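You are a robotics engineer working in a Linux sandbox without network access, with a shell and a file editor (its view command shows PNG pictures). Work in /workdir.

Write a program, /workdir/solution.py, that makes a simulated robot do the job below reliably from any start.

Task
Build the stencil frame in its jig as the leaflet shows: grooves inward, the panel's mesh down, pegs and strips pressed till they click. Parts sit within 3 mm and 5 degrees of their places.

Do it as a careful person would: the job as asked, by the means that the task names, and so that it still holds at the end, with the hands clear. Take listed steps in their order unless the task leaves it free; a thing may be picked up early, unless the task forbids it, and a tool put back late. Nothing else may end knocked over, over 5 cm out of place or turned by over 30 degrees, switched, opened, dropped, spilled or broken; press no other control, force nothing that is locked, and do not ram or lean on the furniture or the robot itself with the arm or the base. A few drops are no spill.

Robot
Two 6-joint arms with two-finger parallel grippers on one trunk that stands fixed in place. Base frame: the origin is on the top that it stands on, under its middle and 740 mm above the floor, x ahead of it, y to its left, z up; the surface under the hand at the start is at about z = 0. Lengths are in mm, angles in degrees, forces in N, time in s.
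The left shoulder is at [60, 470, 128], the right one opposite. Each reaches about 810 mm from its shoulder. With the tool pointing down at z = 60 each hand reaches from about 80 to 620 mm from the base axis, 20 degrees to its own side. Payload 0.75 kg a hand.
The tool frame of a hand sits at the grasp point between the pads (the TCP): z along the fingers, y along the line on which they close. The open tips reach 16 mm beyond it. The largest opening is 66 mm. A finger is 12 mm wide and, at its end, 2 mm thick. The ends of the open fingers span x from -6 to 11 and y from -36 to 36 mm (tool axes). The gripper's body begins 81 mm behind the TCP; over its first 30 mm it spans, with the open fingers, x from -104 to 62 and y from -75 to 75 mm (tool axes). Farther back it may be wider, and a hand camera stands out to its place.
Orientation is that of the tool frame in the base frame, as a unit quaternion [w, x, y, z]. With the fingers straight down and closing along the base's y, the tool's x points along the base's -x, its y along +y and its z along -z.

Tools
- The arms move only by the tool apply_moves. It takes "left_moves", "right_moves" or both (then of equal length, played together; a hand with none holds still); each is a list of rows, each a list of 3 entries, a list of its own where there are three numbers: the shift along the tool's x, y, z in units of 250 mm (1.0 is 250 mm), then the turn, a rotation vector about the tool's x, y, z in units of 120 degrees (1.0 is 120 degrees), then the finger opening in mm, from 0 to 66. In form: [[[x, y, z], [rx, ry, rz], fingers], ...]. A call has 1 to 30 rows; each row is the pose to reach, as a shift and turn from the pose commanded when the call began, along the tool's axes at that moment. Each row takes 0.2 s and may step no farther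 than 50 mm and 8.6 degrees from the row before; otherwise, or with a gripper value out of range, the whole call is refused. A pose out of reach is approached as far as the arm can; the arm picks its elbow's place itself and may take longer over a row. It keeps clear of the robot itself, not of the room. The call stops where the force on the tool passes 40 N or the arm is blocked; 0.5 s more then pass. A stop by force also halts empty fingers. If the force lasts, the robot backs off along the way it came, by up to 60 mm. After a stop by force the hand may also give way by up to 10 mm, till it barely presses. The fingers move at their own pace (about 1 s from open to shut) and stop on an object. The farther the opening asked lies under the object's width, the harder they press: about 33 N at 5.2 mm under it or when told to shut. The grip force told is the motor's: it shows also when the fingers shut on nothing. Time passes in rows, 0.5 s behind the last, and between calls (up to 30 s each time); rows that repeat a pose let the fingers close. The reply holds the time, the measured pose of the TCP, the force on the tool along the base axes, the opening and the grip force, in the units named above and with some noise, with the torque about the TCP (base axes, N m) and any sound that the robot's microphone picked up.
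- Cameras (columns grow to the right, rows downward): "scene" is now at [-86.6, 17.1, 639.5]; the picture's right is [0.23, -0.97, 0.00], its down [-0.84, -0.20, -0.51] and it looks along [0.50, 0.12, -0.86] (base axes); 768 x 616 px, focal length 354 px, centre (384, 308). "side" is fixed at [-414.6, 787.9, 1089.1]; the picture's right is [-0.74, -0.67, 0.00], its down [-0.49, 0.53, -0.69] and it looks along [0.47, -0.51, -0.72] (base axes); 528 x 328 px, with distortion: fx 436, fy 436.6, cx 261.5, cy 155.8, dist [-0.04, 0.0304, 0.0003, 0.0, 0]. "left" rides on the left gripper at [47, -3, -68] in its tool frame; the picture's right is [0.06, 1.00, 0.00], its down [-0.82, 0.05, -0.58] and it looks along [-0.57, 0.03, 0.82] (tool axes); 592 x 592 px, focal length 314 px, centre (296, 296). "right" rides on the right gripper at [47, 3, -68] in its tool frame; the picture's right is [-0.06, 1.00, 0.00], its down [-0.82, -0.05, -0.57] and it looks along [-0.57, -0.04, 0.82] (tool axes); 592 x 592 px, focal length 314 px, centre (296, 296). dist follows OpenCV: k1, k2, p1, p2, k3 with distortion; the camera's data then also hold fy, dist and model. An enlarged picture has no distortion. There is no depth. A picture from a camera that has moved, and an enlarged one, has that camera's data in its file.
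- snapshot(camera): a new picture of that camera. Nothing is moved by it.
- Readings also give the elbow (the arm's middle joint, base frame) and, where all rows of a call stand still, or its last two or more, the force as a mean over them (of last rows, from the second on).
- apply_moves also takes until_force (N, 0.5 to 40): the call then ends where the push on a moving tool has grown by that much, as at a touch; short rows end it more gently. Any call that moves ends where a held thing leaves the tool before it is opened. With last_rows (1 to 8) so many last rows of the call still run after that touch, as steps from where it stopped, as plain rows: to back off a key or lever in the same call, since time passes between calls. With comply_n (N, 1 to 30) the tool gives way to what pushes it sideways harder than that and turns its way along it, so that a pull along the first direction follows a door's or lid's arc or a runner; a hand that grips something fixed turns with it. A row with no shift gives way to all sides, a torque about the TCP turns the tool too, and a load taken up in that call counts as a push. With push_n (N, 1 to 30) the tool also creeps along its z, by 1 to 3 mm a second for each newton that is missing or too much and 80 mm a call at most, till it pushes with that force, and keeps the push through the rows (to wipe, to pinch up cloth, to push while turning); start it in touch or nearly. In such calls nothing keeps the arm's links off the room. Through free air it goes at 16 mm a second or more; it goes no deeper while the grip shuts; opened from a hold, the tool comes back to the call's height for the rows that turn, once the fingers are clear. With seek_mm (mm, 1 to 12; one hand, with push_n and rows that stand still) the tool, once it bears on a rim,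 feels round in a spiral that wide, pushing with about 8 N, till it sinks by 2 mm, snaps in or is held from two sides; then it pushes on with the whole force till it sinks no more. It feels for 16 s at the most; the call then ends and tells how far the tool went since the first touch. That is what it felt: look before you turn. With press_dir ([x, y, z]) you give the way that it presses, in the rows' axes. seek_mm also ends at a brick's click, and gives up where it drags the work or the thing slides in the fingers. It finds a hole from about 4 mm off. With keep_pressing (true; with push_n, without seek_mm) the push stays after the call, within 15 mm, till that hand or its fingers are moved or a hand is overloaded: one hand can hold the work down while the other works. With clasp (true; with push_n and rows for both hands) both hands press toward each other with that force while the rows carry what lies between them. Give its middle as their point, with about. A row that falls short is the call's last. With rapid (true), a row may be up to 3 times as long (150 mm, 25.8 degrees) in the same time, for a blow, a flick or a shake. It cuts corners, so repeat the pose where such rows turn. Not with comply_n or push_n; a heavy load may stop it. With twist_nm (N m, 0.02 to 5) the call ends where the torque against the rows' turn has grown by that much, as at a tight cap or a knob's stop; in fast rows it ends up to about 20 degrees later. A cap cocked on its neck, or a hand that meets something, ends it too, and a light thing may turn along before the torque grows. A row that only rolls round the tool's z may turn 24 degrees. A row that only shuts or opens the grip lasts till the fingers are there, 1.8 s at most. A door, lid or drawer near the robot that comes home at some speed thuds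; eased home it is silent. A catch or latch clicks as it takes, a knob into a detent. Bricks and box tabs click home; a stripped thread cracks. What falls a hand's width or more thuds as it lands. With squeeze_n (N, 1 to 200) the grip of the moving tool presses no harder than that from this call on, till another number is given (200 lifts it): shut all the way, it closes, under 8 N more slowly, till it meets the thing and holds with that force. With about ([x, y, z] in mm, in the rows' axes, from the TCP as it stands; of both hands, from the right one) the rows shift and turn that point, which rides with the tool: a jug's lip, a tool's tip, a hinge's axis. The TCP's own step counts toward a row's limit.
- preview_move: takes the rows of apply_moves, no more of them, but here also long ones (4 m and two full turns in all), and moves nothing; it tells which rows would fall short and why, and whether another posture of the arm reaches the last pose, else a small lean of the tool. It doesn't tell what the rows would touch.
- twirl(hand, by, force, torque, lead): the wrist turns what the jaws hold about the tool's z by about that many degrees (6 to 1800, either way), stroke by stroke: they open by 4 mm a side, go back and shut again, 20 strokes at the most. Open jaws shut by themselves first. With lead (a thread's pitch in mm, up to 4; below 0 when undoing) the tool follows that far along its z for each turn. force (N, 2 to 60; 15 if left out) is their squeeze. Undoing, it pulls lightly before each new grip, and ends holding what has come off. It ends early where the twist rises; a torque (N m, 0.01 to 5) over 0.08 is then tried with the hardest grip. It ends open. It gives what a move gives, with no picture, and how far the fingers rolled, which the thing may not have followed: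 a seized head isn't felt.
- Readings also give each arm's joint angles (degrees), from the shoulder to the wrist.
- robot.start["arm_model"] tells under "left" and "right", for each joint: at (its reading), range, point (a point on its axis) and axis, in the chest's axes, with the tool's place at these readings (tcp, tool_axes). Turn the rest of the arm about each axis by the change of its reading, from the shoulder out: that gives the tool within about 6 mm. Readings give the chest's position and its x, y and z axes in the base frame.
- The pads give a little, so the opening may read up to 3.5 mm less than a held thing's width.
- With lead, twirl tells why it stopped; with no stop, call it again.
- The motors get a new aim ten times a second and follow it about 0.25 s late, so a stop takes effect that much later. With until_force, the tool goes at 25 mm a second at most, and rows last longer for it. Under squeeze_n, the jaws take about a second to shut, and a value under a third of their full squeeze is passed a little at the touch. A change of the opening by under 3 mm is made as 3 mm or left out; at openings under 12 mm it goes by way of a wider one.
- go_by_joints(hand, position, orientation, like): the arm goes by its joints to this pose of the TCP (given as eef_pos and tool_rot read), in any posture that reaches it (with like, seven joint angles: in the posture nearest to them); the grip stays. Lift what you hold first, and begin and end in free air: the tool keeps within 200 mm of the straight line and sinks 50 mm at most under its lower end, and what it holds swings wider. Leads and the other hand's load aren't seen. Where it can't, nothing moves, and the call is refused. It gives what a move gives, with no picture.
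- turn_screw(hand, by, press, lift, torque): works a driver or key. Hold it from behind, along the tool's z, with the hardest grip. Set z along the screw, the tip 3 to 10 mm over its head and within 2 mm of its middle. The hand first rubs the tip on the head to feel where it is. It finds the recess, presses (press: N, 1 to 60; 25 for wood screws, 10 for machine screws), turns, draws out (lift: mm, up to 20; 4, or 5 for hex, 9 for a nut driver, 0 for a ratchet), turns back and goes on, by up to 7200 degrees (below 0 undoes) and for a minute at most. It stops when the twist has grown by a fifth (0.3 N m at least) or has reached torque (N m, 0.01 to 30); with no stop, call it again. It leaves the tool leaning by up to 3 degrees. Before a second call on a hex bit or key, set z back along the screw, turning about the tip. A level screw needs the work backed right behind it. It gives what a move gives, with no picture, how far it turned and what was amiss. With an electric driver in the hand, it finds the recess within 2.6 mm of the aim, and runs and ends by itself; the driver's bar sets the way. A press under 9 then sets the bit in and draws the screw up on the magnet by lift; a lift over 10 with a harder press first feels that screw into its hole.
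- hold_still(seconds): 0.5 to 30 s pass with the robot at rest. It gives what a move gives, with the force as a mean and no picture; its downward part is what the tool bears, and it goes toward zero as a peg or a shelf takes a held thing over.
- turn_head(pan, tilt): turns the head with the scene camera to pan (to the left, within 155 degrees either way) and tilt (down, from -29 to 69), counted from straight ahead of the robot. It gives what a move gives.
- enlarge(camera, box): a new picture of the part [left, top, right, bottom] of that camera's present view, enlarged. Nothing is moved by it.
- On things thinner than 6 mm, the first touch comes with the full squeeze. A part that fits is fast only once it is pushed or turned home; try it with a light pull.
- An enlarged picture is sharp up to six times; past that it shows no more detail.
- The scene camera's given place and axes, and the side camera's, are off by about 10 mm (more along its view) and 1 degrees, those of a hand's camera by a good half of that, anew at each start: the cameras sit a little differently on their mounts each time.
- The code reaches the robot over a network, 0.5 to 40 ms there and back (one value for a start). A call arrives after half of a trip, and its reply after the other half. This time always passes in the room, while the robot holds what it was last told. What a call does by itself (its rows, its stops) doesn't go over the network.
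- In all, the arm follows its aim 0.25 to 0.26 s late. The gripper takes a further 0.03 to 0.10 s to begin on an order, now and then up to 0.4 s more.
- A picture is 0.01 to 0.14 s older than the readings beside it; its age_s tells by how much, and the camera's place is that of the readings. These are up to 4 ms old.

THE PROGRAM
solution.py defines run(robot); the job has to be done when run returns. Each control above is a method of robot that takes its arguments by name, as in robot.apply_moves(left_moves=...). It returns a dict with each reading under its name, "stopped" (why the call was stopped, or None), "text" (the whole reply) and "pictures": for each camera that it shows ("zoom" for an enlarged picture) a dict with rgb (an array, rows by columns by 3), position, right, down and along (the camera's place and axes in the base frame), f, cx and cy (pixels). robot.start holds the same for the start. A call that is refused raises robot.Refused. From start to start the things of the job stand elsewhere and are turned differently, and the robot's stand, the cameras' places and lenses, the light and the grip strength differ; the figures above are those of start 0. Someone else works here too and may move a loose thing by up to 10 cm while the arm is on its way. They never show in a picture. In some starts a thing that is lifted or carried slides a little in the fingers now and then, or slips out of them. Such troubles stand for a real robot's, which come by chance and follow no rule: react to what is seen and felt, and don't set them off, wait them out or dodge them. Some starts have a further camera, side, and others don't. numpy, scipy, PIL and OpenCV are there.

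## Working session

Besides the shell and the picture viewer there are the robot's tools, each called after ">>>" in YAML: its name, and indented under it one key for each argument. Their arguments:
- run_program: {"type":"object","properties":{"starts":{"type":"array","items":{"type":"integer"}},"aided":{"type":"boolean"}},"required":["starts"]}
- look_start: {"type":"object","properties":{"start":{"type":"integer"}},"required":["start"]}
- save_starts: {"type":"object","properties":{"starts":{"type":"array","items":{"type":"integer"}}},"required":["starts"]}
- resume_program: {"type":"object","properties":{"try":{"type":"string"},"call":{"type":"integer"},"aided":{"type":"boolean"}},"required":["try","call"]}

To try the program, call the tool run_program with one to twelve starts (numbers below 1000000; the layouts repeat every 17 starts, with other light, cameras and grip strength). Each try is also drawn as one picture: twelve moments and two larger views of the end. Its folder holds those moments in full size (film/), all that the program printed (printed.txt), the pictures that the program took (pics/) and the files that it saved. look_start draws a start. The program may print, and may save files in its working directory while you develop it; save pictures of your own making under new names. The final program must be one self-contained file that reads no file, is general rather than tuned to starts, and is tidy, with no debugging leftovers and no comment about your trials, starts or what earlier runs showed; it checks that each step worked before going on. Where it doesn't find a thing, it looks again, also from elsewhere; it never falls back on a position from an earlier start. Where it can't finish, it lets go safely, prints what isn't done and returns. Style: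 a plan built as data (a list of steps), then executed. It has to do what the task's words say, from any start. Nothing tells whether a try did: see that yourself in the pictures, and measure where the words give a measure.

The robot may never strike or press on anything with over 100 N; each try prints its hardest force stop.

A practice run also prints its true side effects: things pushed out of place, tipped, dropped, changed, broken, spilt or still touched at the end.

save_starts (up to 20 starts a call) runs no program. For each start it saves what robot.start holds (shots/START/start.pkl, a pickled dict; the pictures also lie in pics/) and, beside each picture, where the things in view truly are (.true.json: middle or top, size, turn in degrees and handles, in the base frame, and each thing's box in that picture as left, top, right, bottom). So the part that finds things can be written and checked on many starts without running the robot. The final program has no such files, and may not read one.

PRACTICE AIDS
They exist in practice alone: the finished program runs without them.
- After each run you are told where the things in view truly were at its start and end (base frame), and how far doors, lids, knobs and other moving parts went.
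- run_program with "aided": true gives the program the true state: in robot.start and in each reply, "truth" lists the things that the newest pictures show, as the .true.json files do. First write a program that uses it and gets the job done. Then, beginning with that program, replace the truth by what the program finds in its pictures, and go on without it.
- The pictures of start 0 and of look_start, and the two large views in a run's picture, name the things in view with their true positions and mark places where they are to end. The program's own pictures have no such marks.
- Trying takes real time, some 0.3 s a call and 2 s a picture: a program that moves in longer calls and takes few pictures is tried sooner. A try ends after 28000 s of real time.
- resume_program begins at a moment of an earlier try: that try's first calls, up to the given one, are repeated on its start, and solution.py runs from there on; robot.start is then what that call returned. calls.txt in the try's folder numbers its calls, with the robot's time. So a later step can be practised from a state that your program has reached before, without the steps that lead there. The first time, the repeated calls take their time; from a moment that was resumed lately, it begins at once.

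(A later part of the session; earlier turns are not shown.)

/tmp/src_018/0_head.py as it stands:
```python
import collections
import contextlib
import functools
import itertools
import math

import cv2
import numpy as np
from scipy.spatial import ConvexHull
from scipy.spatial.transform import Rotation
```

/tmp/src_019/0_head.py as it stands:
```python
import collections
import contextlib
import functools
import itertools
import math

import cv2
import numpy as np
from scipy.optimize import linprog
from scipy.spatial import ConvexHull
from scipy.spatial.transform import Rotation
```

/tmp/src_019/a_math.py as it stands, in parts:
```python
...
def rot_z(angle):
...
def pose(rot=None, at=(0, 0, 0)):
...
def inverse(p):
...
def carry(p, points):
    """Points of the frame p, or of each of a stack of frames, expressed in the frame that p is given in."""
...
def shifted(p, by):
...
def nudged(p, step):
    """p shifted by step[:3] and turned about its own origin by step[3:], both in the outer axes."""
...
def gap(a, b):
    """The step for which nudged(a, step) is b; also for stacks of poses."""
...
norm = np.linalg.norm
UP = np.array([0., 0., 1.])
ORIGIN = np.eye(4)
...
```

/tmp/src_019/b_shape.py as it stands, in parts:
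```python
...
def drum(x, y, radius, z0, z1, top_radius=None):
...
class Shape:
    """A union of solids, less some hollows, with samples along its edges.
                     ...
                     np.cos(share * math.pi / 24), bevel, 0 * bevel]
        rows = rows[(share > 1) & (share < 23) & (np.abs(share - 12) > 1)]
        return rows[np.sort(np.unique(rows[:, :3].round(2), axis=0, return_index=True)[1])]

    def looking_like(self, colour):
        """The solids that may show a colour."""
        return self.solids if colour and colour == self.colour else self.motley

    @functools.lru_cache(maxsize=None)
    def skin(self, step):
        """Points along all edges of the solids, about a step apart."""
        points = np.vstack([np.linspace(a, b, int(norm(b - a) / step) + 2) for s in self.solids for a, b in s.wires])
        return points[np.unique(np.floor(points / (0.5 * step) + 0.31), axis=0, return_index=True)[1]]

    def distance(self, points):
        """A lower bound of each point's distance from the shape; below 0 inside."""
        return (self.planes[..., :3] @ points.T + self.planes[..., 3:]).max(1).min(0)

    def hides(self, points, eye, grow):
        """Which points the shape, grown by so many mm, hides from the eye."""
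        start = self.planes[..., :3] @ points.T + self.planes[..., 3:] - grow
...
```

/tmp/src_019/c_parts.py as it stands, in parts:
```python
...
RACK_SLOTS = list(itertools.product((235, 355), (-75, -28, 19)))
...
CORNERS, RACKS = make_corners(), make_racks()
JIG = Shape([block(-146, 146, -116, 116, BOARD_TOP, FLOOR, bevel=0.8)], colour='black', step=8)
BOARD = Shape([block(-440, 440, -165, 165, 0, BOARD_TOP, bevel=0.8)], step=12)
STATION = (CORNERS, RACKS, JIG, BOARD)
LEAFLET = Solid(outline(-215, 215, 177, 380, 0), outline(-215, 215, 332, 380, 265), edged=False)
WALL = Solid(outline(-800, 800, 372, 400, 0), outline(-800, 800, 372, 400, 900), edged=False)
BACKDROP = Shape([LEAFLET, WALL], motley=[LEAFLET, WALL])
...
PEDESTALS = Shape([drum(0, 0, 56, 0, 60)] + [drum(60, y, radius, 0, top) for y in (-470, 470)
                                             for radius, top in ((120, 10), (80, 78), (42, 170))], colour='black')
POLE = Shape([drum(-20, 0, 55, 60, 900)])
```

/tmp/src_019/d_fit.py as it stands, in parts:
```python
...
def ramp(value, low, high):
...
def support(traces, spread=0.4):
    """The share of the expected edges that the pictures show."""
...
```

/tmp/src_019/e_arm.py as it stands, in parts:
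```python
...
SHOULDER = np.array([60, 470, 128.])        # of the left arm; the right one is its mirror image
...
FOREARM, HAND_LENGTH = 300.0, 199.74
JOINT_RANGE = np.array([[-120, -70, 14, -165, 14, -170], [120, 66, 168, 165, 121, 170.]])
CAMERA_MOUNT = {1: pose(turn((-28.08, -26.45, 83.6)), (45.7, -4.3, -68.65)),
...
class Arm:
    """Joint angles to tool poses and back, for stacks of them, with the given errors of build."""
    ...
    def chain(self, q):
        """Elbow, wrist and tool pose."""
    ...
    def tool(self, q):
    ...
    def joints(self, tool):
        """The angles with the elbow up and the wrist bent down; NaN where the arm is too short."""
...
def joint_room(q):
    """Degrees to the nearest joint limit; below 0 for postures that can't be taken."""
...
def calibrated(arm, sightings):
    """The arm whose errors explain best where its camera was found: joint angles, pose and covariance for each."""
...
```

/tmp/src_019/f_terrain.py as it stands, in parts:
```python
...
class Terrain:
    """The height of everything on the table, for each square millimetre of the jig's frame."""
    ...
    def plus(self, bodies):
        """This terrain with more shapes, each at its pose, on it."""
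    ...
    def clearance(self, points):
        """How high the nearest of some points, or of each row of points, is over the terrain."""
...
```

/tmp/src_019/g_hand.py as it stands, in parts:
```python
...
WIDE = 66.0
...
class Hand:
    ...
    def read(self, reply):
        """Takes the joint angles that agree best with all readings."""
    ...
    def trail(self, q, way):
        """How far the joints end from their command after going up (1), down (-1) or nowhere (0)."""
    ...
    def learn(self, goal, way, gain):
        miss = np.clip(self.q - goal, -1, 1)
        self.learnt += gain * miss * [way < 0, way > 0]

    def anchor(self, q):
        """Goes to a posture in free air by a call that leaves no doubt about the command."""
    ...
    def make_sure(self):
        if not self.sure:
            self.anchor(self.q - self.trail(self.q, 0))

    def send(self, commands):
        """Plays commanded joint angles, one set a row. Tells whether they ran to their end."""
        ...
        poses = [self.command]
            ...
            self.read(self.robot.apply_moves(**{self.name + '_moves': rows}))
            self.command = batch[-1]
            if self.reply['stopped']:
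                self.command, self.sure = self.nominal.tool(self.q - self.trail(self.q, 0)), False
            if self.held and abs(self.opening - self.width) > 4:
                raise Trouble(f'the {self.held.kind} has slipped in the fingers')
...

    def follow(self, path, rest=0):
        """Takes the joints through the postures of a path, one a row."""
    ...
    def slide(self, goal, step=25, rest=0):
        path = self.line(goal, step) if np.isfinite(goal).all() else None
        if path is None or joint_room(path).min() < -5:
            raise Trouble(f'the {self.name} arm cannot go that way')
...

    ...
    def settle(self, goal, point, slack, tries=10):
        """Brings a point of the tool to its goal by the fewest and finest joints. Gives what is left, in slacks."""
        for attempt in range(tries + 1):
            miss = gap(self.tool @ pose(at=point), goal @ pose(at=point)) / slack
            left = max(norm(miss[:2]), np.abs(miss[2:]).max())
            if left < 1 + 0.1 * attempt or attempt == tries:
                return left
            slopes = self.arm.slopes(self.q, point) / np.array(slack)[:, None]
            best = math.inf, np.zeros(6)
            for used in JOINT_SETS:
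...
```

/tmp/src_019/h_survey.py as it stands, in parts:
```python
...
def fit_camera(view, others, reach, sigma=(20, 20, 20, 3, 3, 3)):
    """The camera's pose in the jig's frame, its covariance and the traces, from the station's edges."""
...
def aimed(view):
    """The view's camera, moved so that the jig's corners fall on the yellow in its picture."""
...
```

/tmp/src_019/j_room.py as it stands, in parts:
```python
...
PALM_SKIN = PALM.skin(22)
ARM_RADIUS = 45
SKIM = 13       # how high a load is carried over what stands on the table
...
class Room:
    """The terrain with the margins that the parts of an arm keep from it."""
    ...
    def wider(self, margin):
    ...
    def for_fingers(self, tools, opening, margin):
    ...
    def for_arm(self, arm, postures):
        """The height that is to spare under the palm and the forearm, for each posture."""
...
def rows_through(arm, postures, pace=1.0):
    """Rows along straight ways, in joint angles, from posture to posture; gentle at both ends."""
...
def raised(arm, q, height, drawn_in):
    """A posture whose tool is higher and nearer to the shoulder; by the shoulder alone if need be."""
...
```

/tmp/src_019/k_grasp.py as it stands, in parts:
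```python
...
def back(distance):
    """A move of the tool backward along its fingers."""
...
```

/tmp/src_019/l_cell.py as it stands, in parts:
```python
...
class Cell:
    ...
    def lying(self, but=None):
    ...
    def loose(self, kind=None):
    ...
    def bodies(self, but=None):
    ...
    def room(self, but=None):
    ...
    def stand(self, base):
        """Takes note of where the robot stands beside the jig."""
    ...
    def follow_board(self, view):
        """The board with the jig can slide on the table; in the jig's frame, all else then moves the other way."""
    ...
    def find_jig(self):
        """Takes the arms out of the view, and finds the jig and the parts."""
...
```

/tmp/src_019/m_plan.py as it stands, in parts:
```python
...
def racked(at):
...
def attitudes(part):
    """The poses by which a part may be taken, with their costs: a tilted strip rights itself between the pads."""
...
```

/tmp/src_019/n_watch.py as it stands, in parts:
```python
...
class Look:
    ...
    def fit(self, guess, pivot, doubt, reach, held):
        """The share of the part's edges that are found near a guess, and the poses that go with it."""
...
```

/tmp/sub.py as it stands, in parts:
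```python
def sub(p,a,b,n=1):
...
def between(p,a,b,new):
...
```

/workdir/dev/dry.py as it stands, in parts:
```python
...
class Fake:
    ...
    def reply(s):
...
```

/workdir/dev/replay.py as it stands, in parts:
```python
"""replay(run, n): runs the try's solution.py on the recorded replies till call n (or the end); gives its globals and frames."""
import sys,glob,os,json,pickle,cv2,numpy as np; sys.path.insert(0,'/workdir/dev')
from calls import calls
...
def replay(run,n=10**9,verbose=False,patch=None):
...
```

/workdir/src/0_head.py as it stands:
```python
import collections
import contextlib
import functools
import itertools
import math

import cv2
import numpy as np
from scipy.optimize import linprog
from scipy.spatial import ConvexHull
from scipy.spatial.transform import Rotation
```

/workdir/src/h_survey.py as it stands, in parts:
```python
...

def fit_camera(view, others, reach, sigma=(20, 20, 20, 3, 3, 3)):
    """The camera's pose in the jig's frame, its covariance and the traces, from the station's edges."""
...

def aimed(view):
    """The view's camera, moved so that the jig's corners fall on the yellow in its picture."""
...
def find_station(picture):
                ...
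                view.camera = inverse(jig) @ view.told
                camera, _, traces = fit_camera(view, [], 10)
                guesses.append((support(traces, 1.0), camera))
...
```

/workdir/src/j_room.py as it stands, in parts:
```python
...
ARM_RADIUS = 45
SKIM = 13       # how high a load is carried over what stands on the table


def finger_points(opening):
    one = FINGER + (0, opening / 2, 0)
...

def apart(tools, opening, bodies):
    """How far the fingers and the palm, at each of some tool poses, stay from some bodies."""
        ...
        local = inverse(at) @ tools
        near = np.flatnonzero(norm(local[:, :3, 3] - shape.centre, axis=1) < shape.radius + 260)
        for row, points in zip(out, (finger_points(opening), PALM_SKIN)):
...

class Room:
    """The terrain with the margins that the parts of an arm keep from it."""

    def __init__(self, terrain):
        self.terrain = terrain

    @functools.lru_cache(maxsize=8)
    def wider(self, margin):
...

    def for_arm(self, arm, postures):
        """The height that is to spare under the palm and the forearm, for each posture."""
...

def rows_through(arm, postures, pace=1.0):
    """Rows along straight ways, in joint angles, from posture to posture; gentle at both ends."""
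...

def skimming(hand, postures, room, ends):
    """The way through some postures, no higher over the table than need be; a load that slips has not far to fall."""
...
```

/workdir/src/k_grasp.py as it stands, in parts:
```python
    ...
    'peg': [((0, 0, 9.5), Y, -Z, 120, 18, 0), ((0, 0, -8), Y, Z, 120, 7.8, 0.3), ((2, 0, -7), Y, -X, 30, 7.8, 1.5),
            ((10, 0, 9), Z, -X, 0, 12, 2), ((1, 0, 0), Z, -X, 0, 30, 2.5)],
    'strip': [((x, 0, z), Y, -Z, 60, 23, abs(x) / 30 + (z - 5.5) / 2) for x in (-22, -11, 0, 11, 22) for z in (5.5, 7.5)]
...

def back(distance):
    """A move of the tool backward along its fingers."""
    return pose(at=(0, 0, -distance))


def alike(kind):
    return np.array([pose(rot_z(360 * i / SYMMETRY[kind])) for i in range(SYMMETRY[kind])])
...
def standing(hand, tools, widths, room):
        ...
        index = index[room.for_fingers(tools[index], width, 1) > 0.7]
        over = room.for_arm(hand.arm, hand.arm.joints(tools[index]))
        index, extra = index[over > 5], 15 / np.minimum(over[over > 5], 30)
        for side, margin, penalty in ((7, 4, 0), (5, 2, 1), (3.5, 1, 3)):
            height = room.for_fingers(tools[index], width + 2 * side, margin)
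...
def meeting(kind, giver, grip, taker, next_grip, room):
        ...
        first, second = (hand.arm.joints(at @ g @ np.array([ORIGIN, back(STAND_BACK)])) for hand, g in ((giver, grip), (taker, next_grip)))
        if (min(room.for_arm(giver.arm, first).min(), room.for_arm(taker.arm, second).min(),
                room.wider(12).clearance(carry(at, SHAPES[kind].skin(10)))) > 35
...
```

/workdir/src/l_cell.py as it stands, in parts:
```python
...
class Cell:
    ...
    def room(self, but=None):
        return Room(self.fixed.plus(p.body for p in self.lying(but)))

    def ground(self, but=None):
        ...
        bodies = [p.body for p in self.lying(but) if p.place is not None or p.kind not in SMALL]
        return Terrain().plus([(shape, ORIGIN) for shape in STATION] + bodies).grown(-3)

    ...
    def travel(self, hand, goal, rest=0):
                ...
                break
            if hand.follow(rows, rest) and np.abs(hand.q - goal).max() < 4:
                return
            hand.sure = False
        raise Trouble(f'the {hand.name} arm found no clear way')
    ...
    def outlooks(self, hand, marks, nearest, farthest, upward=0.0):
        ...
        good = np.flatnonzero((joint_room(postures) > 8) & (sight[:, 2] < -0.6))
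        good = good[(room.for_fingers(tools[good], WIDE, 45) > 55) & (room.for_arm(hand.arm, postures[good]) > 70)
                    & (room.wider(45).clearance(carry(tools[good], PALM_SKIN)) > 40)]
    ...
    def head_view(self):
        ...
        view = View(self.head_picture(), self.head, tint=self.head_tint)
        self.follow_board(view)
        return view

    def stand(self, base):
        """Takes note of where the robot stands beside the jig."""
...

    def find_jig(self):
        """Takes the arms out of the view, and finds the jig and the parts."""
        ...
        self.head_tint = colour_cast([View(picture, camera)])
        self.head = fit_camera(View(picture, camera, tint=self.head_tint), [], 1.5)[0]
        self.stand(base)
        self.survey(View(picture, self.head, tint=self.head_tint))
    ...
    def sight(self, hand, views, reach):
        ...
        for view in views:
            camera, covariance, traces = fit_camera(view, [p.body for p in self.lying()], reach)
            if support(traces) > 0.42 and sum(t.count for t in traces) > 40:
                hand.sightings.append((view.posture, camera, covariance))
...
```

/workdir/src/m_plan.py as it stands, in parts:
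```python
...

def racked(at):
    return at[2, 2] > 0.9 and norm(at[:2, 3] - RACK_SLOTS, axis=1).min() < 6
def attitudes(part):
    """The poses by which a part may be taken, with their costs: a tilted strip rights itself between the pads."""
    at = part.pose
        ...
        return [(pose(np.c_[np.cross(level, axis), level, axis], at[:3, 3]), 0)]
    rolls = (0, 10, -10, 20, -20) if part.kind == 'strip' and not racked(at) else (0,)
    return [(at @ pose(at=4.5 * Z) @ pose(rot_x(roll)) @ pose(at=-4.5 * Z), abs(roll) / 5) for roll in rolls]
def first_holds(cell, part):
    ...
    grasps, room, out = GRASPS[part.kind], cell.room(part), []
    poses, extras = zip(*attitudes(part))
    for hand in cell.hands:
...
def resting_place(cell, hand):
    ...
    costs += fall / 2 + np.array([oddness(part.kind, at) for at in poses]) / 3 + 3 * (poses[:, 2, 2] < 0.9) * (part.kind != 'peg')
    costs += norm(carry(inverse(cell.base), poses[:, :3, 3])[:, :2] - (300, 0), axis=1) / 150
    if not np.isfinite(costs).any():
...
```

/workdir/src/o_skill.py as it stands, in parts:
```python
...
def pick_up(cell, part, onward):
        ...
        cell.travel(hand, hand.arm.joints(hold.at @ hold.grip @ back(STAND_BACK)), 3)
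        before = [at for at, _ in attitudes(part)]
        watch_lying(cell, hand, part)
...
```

```bash
cd /workdir && cat > /tmp/marks.py <<'E'
import sys; sys.path.insert(0,'/workdir/dev')
from replay import *
def patch(G):
    solve=G['solve']; fit=G['Look'].fit; last=[0]
    def s(*a,**k):
        r=solve(*a,**k); last[0]=r[2]; return r
    G['solve']=s
    def f(self,*a):
        r=fit(self,*a); T=last[0]; n=len(T)//len(self.views)
        if self.marks:
            m=[t for i,t in enumerate(T) if i%n]
            bars=[[T[v*n+1+b] for v in range(len(self.views))] for b in range(len(self.bars))]
            print(self.hands[0].robot.n,self.part.kind,len(self.views),sum(t.count for t in m),round(G['support'](m),2),[(sum(t.count for t in b),round(float(G['support'](b)),2)) for b in bars],flush=True)
        return r
    G['Look'].fit=f
replay(sys.argv[1],int(sys.argv[2]),patch=patch)
E
export OMP_NUM_THREADS=1; (python3 /tmp/marks.py 019_start25 905 > /tmp/m25.txt 2>&1; python3 /tmp/marks.py 019_start24 420 > /tmp/m24.txt 2>&1; python3 /tmp/marks.py 019_start3 905 > /tmp/m3.txt 2>&1 ) > /dev/null 2>&1 &
cd /workdir && python3 - <<'E'
import sys; sys.path.insert(0,'dev')
from sub import sub, between
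# ---- room
f='src/j_room.py'
sub(f,"SKIM = 13       # how high a load is carried over what stands on the table\n","SKIM = 13       # how high a load is carried over what stands on the table\nDROOP = 0.15    # and how much higher for each mm that it stands out from the fingers\n")
sub(f,"near = np.flatnonzero(norm(local[:, :3, 3] - shape.centre, axis=1) < shape.radius + 260)","near = np.flatnonzero(shape.distance(carry(local, np.array([[0, 0, -107]]))[:, 0]) < 215)")
between(f,'class Room:','    @functools.lru_cache','''class Room:
    """The terrain and the tall things around it, with the margins that the parts of an arm keep from them."""

    def __init__(self, terrain, posts):
        self.terrain, self.posts = terrain, posts

''')
between(f,'    def for_arm(self','def rows_through','''    def for_arm(self, arm, postures, opening):
        """For each posture, the height to spare under the palm and the forearm, and the room beside the tall things."""
        elbow, wrist, tools = arm.chain(postures)
        forearm = wrist[:, None] + (elbow - wrist)[:, None] * np.linspace(0, 0.8, 5)[:, None]
        under = np.minimum(self.wider(12).clearance(carry(tools, PALM_SKIN)), self.wider(ARM_RADIUS).clearance(forearm) - ARM_RADIUS)
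        return np.array([under, np.minimum(apart(tools, opening, self.posts).min(0), distance_from(self.posts, forearm) - ARM_RADIUS) - 6])

    def for_travel(self, hand, postures, bodies=()):
        """The room that a hand and its load have at each posture, over the terrain and beside it and some bodies."""
        tools = hand.arm.tool(postures)
        opening = max(hand.opening, hand.asked)
        rooms = [self.for_fingers(tools, opening, 12), *self.for_arm(hand.arm, postures, opening), *apart(tools, opening, bodies)]
        if hand.held:
            skin = carry(inverse(hand.grip), hand.held.shape.skin(10))
            load = carry(tools, skin)
            droop = DROOP * np.maximum(norm(skin, axis=1) - 30, 0)
            rooms += [self.wider(12).clearance(load - np.outer(droop, UP)), distance_from([*self.posts, *bodies], load)]
        return np.min(rooms, 0)


''')
sub(f,'def apart(tools','''def distance_from(bodies, points):
    """How far each row of points stays from some bodies."""
    flat = points.reshape(-1, 3)
    return np.min([shape.distance(carry(inverse(at), flat)) for shape, at in bodies], 0).reshape(points.shape[:2]).min(1)


def apart(tools''')
s=open(f).read(); i=s.index('def skimming(')
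open(f,'w').write(s[:i]+'''def withdrawn(arm, q, distance):
    """A posture whose tool is drawn back along its fingers, if there is one."""
    behind = arm.joints(arm.tool(q) @ back(distance))
    return behind if joint_room(behind) > 0 and np.abs(behind - q).max() < 70 else q


def moved(first, second):
    """How far tools move over the table; a degree of turn counts as a millimetre."""
    steps = gap(first, second)
    return norm(steps[:, :2], axis=1) + norm(steps[:, 3:], axis=1)


def skimming(hand, goal, room):
    """The way to a posture, no higher over the table than need be; a load that slips has not far to fall."""
    fine = np.vstack([hand.q, rows_through(hand.arm, [hand.q, goal], 0.3)])
    tools = hand.arm.tool(fine)
    gone = np.r_[0, np.cumsum(moved(tools[:-1], tools[1:]))]
    needed = tools[:, 2, 3] + SKIM + 4 - room.for_travel(hand, fine)
    heights = (needed - 0.4 * np.abs(gone - gone[:, None])).max(1)
    heights = np.maximum(heights, np.interp(gone, gone[[0, -1]] + (0, 1e-6), tools[[0, -1], 2, 3]))
    low = hand.arm.joints(shifted(tools, np.outer(heights - tools[:, 2, 3], UP)))
    return [hand.q, *low, goal] if joint_room(low).min() > -1 and np.abs(low - fine).max() < 60 else None


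def ways_to(hand, goal, room, detours, least_lift):
    """Ways to a posture, the plainest first: the postures to pass, the room to keep and the pace."""
    low = hand.held and not least_lift and skimming(hand, goal, room)
    if low:
        yield low, SKIM, 0.55
    lifts = [lift for lift in ((0, 0), (35, 0), (70, 0), (40, 60), (120, 0), (90, 120), (190, 0), (190, 120)) if lift[0] >= least_lift]
    for via, drawn_back, lift in itertools.product([[]] + [[q] for q in detours], (0, 80), lifts):
        first, last = (withdrawn(hand.arm, q, drawn_back) for q in (hand.q, goal))
        yield [hand.q, first] + [raised(hand.arm, q, *lift) for q in [first, *via, last]] + [last, goal], 25, 0.8 if hand.held else 1


def route(hand, goal, room, bodies, detours, least_lift):
    """Rows that take a hand to a posture clear of everything, or None. From a tight end it has to go straight up."""
    ends = np.array([hand.q, goal])
    spares = np.minimum(room.for_travel(hand, ends, bodies) - 3, 8)
    for postures, margin, pace in ways_to(hand, goal, room, detours, least_lift):
        checked = rows_through(hand.arm, postures, 0.4)
        tools, wanted = hand.arm.tool(checked), np.full(len(checked), margin)
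        for end, spare in zip(hand.arm.tool(ends), spares):
            wanted = np.min([wanted, spare + 2 * moved(end, tools), max(spare, 0) + norm(tools[:, :3, 3] - end[:3, 3], axis=1) / 6], 0)
        if (room.for_travel(hand, checked, bodies) >= wanted).all():
            return rows_through(hand.arm, postures, pace)
    return None
''')
sub('src/k_grasp.py','''def back(distance):
    """A move of the tool backward along its fingers."""
    return pose(at=(0, 0, -distance))


''','')
sub(f,'def finger_points(','''def back(distance):
    """A move of the tool backward along its fingers."""
    return pose(at=(0, 0, -distance))


def finger_points(''')
# ---- grasp
f='src/k_grasp.py'
sub(f,'''        over = room.for_arm(hand.arm, hand.arm.joints(tools[index]))
        index, extra = index[over > 5], 15 / np.minimum(over[over > 5], 30)
''','''        spare = room.for_arm(hand.arm, hand.arm.joints(tools[index]), width + 14)
        index, (over, beside) = index[spare.min(0) > 5], spare[:, spare.min(0) > 5]
        extra = 15 / np.minimum(over, 30) + 10 * ramp(beside, 30, 8)
''')
sub(f,"min(room.for_arm(giver.arm, first).min(), room.for_arm(taker.arm, second).min(),","min(room.for_arm(giver.arm, first, WIDE).min(), room.for_arm(taker.arm, second, WIDE).min(),")
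sub(f,"((10, 0, 9), Z, -X, 0, 12, 2)","((10, 0, 9), Z, -X, 0, 12, 3.2)")
sub('src/c_parts.py',"POLE = Shape([drum(-20, 0, 55, 60, 900)])","POLE = Shape([drum(-20, 0, 55, 0, 900)])\nKEEP_OUT = Shape([drum(0, 0, 107, 0, 67), drum(0, 0, 34, 0, 153)])      # what an arm shuns round its own foot")
sub('src/c_parts.py',"STATION = (CORNERS, RACKS, JIG, BOARD)\n","STATION = [(shape, ORIGIN) for shape in (CORNERS, JIG, RACKS, BOARD)]\n")
sub('src/e_arm.py',"[[-120, -70, 14, -165","[[-120, -70, 20, -165")
# ---- hand
f='src/g_hand.py'
sub(f,'''        if not self.sure:
            self.anchor(self.q - self.trail(self.q, 0))
''','''        if not self.sure:
            with contextlib.suppress(self.robot.Refused):
                self.anchor(self.q - self.trail(self.q, 0))
''')
sub(f,'''            self.command = batch[-1]
            if self.reply['stopped']:
''','''            self.command, cut_short = batch[-1], self.reply['stopped'] or 'out of reach' in self.reply['text']
            if cut_short:
                say('  SHORT', self.robot.n, self.q) if not self.reply['stopped'] else 0
''')
sub(f,'''            if self.reply['stopped']:
                return False
        return True''','''            if cut_short:
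                return False
        return True''')
sub(f,"joint_room(path).min() < -5:","joint_room(path).min() < -8:")
sub(f,"self.learnt += gain * miss * [way < 0, way > 0]","self.learnt = np.clip(self.learnt + gain * miss * [way < 0, way > 0], -1, 1)")
sub(f,'''            left = max(norm(miss[:2]), np.abs(miss[2:]).max())
''','''            left = max(norm(miss[:2]), np.abs(miss[2:]).max())
            if norm((miss * slack)[:3]) > 9:
                say('  FAR', miss * slack)
                return math.inf
''')
sub(f,'Gives what is left, in slacks."""','Gives what is left, in slacks; inf if blocked."""')
# ---- survey
f='src/h_survey.py'
between(f,'def fit_camera(','def aimed(','''def fit_camera(view, marks, others, reach, sigma=(20, 20, 20, 3, 3, 3)):
    """The camera's pose, its covariance and the traces, from the edges of some bodies that others may hide."""
    def layout(x):
        eye = inverse(nudged(view.camera, x))
        around = [(shape, eye @ at, 1.5) for shape, at in others if shape is not BOARD] + view.hiding
        seen = [(shape, eye @ at, 0.5) for shape, at in marks]
        return [(view, *mark[:2], around + [m for m in seen if m is not mark and m[0] is not BOARD]) for mark in seen]
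    x, covariance, traces = solve(layout, sigma, reach)
    return nudged(view.camera, x), covariance, traces


def slid(view, marks, others):
    """How some bodies have slid over the table since a fixed camera was placed among them; None if they aren't found."""
    fixed, fits = view.camera, []
    for x, y, yaw in itertools.product((0, 25, -25), (0, 25, -25), (0, 7, -7)):
        view.camera = pose(rot_z(yaw), (x, y, 0)) @ fixed
        for reach in (14, 3):
            view.camera, _, traces = fit_camera(view, marks, others, reach, (30, 30, 0.01, 0.01, 0.01, 4))
        fits.append((support(traces, 1.0), fixed @ inverse(view.camera)))
        if fits[-1][0] > 0.6:
            break
    view.camera, (score, move) = fixed, max(fits, key=lambda fit: fit[0])
    say('    slid', len(fits), score, gap(ORIGIN, move)[[0, 1, 5]])
    return move if score > 0.3 and norm(carry(move, JIG.box) - JIG.box, axis=1).max() > 0.8 else ORIGIN


''')
sub(f,"; None if they aren't found.",", as far as that can be seen.")
sub(f,"fit_camera(view, [], 10)","fit_camera(view, STATION, [], 10)")
# ---- cell
f='src/l_cell.py'
sub(f,"Room(self.fixed.plus(p.body for p in self.lying(but)))","Room(self.fixed.plus(p.body for p in self.lying(but)), self.posts)")
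sub(f,"Terrain().plus([(shape, ORIGIN) for shape in STATION] + bodies)","Terrain().plus(self.station + bodies)")
sub(f,'''            if hand.follow(rows, rest) and np.abs(hand.q - goal).max() < 4:
                return
''','''            if hand.follow(rows, rest) and np.abs(hand.q - goal).max() < 4:
                return hand.make_sure()
''')
sub(f,"(room.for_arm(hand.arm, postures[good]) > 70)","(room.for_arm(hand.arm, postures[good], WIDE).min(0) > 65)")
sub(f,"self.follow_board(view)","self.follow_jig(view)")
between(f,"    def stand(self, base):","    def find_jig(self):",'''    def stand(self, base, board, table):
        """Takes note of where the robot, the board and the table's backdrop stand in the jig's frame."""
        self.station = STATION[:2] + [(RACKS, board), (BOARD, board)]
        self.scenery = self.station[:3] + [(BACKDROP, table), (PEDESTALS, base)]
        self.fixed = Terrain().plus(self.station)
        self.posts = [(BACKDROP, table), (POLE, base)] + [(KEEP_OUT, base @ pose(at=SHOULDER * (1, h.side, 0))) for h in self.hands]
        for hand in self.hands:
            hand.arm = Arm(hand.side, base, hand.arm.errors)
        self.base, self.board, self.table = base, board, table

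    def follow_jig(self, view):
        """The jig can slide on the board, and the board on the table; in the jig's frame, all else then moves."""
        jig, board, parts = self.station[:2], self.station[2:], [p.body for p in self.lying()]
        move, board_move = inverse(slid(view, jig, board + parts)), slid(view, board, jig + parts)
        for part in self.loose():
            if not JIG.covers(part.pose[:3, 3]):
                on_board = BOARD.covers(carry(inverse(self.board), part.pose[:3, 3]))
                part.pose = move @ (board_move if on_board else ORIGIN) @ part.pose
        view.camera = self.head = move @ self.head
        self.stand(move @ self.base, move @ board_move @ self.board, move @ self.table)
        for hand in self.calibrated:
            hand.sightings = [(q, move @ camera, covariance) for q, camera, covariance in hand.sightings]
            hand.arm = calibrated(hand.arm, hand.sightings)

''')
sub(f,"tint=self.head_tint), [], 1.5)[0]\n        self.stand(base)","tint=self.head_tint), STATION, [], 1.5)[0]\n        self.stand(base, ORIGIN, ORIGIN)")
sub(f,"fit_camera(view, [p.body for p in self.lying()], reach)\n","fit_camera(view, self.station, [p.body for p in self.lying()], reach)\n")
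sub('src/b_shape.py','    def hides(self','''    def covers(self, point):
        """Whether a point lies over the shape's box."""
        return ((self.low < point) & (point < self.high))[:2].all()

    def hides(self''')
# ---- plan
f='src/m_plan.py'
between(f,"def racked(at):",'    """The poses by which',"def attitudes(cell, part):\n")
sub(f,"    rolls = (0, 10, -10, 20, -20) if part.kind == 'strip' and not racked(at) else (0,)","    racked = at[2, 2] > 0.9 and norm(carry(inverse(cell.board), at[:3, 3])[:2] - RACK_SLOTS, axis=1).min() < 6\n    rolls = (0, 10, -10, 20, -20) if part.kind == 'strip' and not racked else (0,)")
sub(f,"zip(*attitudes(part))","zip(*attitudes(cell, part))")
sub(f,"    costs += norm(carry(inverse(cell.base)","    costs[distance_from(room.posts, carry(poses, part.shape.box)) < 70] = np.inf\n    costs += norm(carry(inverse(cell.base)")
sub('src/o_skill.py',"in attitudes(part)]","in attitudes(cell, part)]",0)
E
grep -n "^def ramp" -A3 src/a_math.py; grep -n "self.radius\|\.radius\|\.centre" src/*.py | cut -c1-140; grep -n "^def gap" -A6 src/a_math.py;  grep -n "^def carry" -A5 src/a_math.py; grep -n "^def support" -A6 src/d_fit.py
```

```text
src/b_shape.py:58:        self.centre, self.radius = (self.low + self.high) / 2, norm(self.high - self.low) / 2
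src/d_fit.py:11:        self.f, self.centre = picture['f'], np.array([picture['cx'], picture['cy']]) - 0.5
src/d_fit.py:32:        return local[..., :2] / np.maximum(local[..., 2:], 1.0) * self.f + self.centre
src/d_fit.py:39:        flat = (np.asarray(pixels) - self.centre) / self.f
src/d_fit.py:115:            if len(index) and norm(np.cross(ray, other.centre - back[:3, 3]), axis=1).min() < other.radius + margin:
src/i_find.py:54:    near = around(guess[:3, 3], bodies, shape.radius + 40)
src/i_find.py:66:    at, traces = fitted(ground.dropped(shape, guess, way, 22 if shape.radius < 50 else 45), reach, 2.0)
src/i_find.py:128:        patches = [Patch(view, kind, at[:3, 3], SHAPES[kind].radius, bodies) for view, n in zip(views, counts) if n]
src/i_find.py:148:    patch = Patch(view, kind, point, 1.6 * shape.radius, bodies)
src/i_find.py:164:    for patch in blobs(mask, SHAPES[kind].radius ** 2 / 10 * view.scale ** 2):
src/i_find.py:166:        if np.ptp(points, axis=0).max() < 6 * SHAPES[kind].radius and on_table(points.mean(0)) and np.ptp(points, axis=0)[
59:def gap(a, b):
60-    """The step for which nudged(a, step) is b; also for stacks of poses."""
61-    return np.concatenate([b[..., :3, 3] - a[..., :3, 3], turn_vec(b[..., :3, :3] @ np.swapaxes(a[..., :3, :3], -1, -2))], -1)
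62-
63-
64-def unit(v):
65-    v = np.asarray(v, float)
43:def carry(p, points):
44-    """Points of the frame p, or of each of a stack of frames, expressed in the frame that p is given in."""
45-    return np.asarray(points, float) @ np.swapaxes(p[..., :3, :3], -1, -2) + (p[:, None, :3, 3] if p.ndim > 2 else p[:3, 3])
46-
47-
48-def shifted(p, by):
206:def support(traces, spread=0.4):
207-    """The share of the expected edges that the pictures show."""
208-    found = [t.match(np.zeros(t.count), spread)[2] for t in traces if t.count]
209-    return float(np.concatenate(found).mean()) if found else 0.0
```

```bash
cd /workdir && sleep 420; grep -n "def ramp" -A3 src/*.py | head -5; for s in 25 24 3; do echo == $s; grep -v ":" /tmp/m$s.txt | awk '{printf "%s:%s/%s ", $1,$5,$4}' | cut -c1-1500; echo; done; grep -v ":" /tmp/m24.txt | sed -n 3,6p;  grep -v ":" /tmp/m25.txt | sed -n '20,24p;36,40p'
```

```text
src/d_fit.py:53:def ramp(value, low, high):
src/d_fit.py-54-    return np.clip((value - low) / (high - low), 0, 1)
src/d_fit.py-55-
src/d_fit.py-56-
== 25
93:286/2 101:323/2 108:375/2 125:240/2 131:240/2 137:304/2 145:384/2 165:566/2 175:591/2 188:586/2 199:688/2 215:336/2 229:419/2 235:406/2 253:505/2 261:45/1 267:441/2 278:441/2 289:485/2 305:0.63/933 323:0.81/784 374:0.75/1133 466:0.78/1037 506:0.65/883 516:0.84/626 525:0.84/603 567:0.61/284 588:0.55/374 596:0.76/511 601:0.8/595 605:0.79/874 623:0.86/560 630:0.84/556 652:0.76/700 663:0.76/682 689:0.81/879 698:0.76/818 728:0.9/304 737:0.92/221 763:0.42/68 763:0.41/66 782:0.87/243 790:0.93/198 851:0.09/381 864:0.1/372 877:0.08/365 889:0.1/346 

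== 24
68:325/2 74:333/2 82:404/2 100:98/2 100:97/2 115:2/1 140:108/1 146:328/2 153:332/2 156:300/2 166:320/2 175:423/2 194:282/2 194:280/2 209:345/2 209:305/2 209:450/2 209:397/2 209:525/2 209:414/2 212:294/2 212:330/2 224:293/2 224:307/2 224:474/2 224:372/2 224:528/2 224:417/2 227:273/2 227:329/2 237:291/2 237:300/2 240:255/2 255:318/2 255:330/2 255:452/2 255:362/2 255:493/2 255:419/2 259:53/1 259:46/1 259:92/1 259:34/1 259:92/1 259:45/1 288:324/2 296:328/2 299:347/2 308:346/2 315:328/2 321:327/2 328:326/2 334:326/2 341:339/2 348:325/2 352:44/1 379:327/2 385:324/2 388:327/2 396:330/2 403:329/2 410:333/2 413:342/2 

== 3
70:307/2 76:350/2 82:386/2 100:312/2 106:376/2 114:420/2 128:481/2 135:490/2 142:464/2 145:532/2 155:515/2 164:490/2 164:495/2 

82 long bar 2 404 0.58 []
100 long bar 2 98 0.54 [(0, 0.0)]
100 long bar 2 97 0.56 [(0, 0.0)]
115 long bar 1 2 0.68 [(0, 0.0)]
305 peg 2 933 0.63 [(220, 0.42), (261, 0.69), (220, 0.77), (44, 0.67)]
323 peg 2 784 0.81 [(301, 0.82), (0, 0.0), (0, 0.0), (428, 0.78)]
374 peg 2 1133 0.75 [(220, 0.65), (157, 0.92), (413, 0.83), (172, 0.58)]
466 peg 2 1037 0.78 [(0, 0.0), (435, 0.87), (67, 0.72), (296, 0.77)]
506 peg 2 883 0.65 [(174, 0.6), (229, 0.8), (213, 0.61), (106, 0.67)]
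689 strip 2 879 0.81 [(117, 0.8), (123, 0.85), (93, 0.8), (272, 0.92)]
698 strip 2 818 0.76 [(113, 0.79), (116, 0.77), (82, 0.72), (237, 0.87)]
728 strip 2 304 0.9 [(192, 0.9), (0, 0.0), (82, 0.88), (0, 0.0)]
737 strip 2 221 0.92 [(121, 0.96), (0, 0.0), (76, 0.85), (0, 0.0)]
763 strip 2 68 0.42 [(0, 0.0), (6, 0.77), (0, 0.0), (0, 0.0)]
```

```bash
cd /workdir && ls && wc -l src/*.py && cat dev/build.py
```

```text
dev
exp
pics
runs
shots
solution.py
src
start0
    11 src/0_head.py
    88 src/a_math.py
   117 src/b_shape.py
   100 src/c_parts.py
   209 src/d_fit.py
   101 src/e_arm.py
    68 src/f_terrain.py
   188 src/g_hand.py
   106 src/h_survey.py
   252 src/i_find.py
   142 src/j_room.py
   190 src/k_grasp.py
   267 src/l_cell.py
   106 src/m_plan.py
   135 src/n_watch.py
   304 src/o_skill.py
    82 src/p_job.py
  2466 total
import glob,sys
extra=sys.argv[1:]
head=open('/workdir/src/0_head.py').read()
body=[open(f).read().strip('\n') for f in sorted(glob.glob('/workdir/src/*.py'))[1:]]
txt=head.strip('\n')+'\n\n\n'+'\n\n\n'.join(body)+'\n'
for e in extra: txt+='\n\n'+open(e).read()
open('/workdir/solution.py','w').write(txt); print(len(txt.splitlines()),'lines')
```

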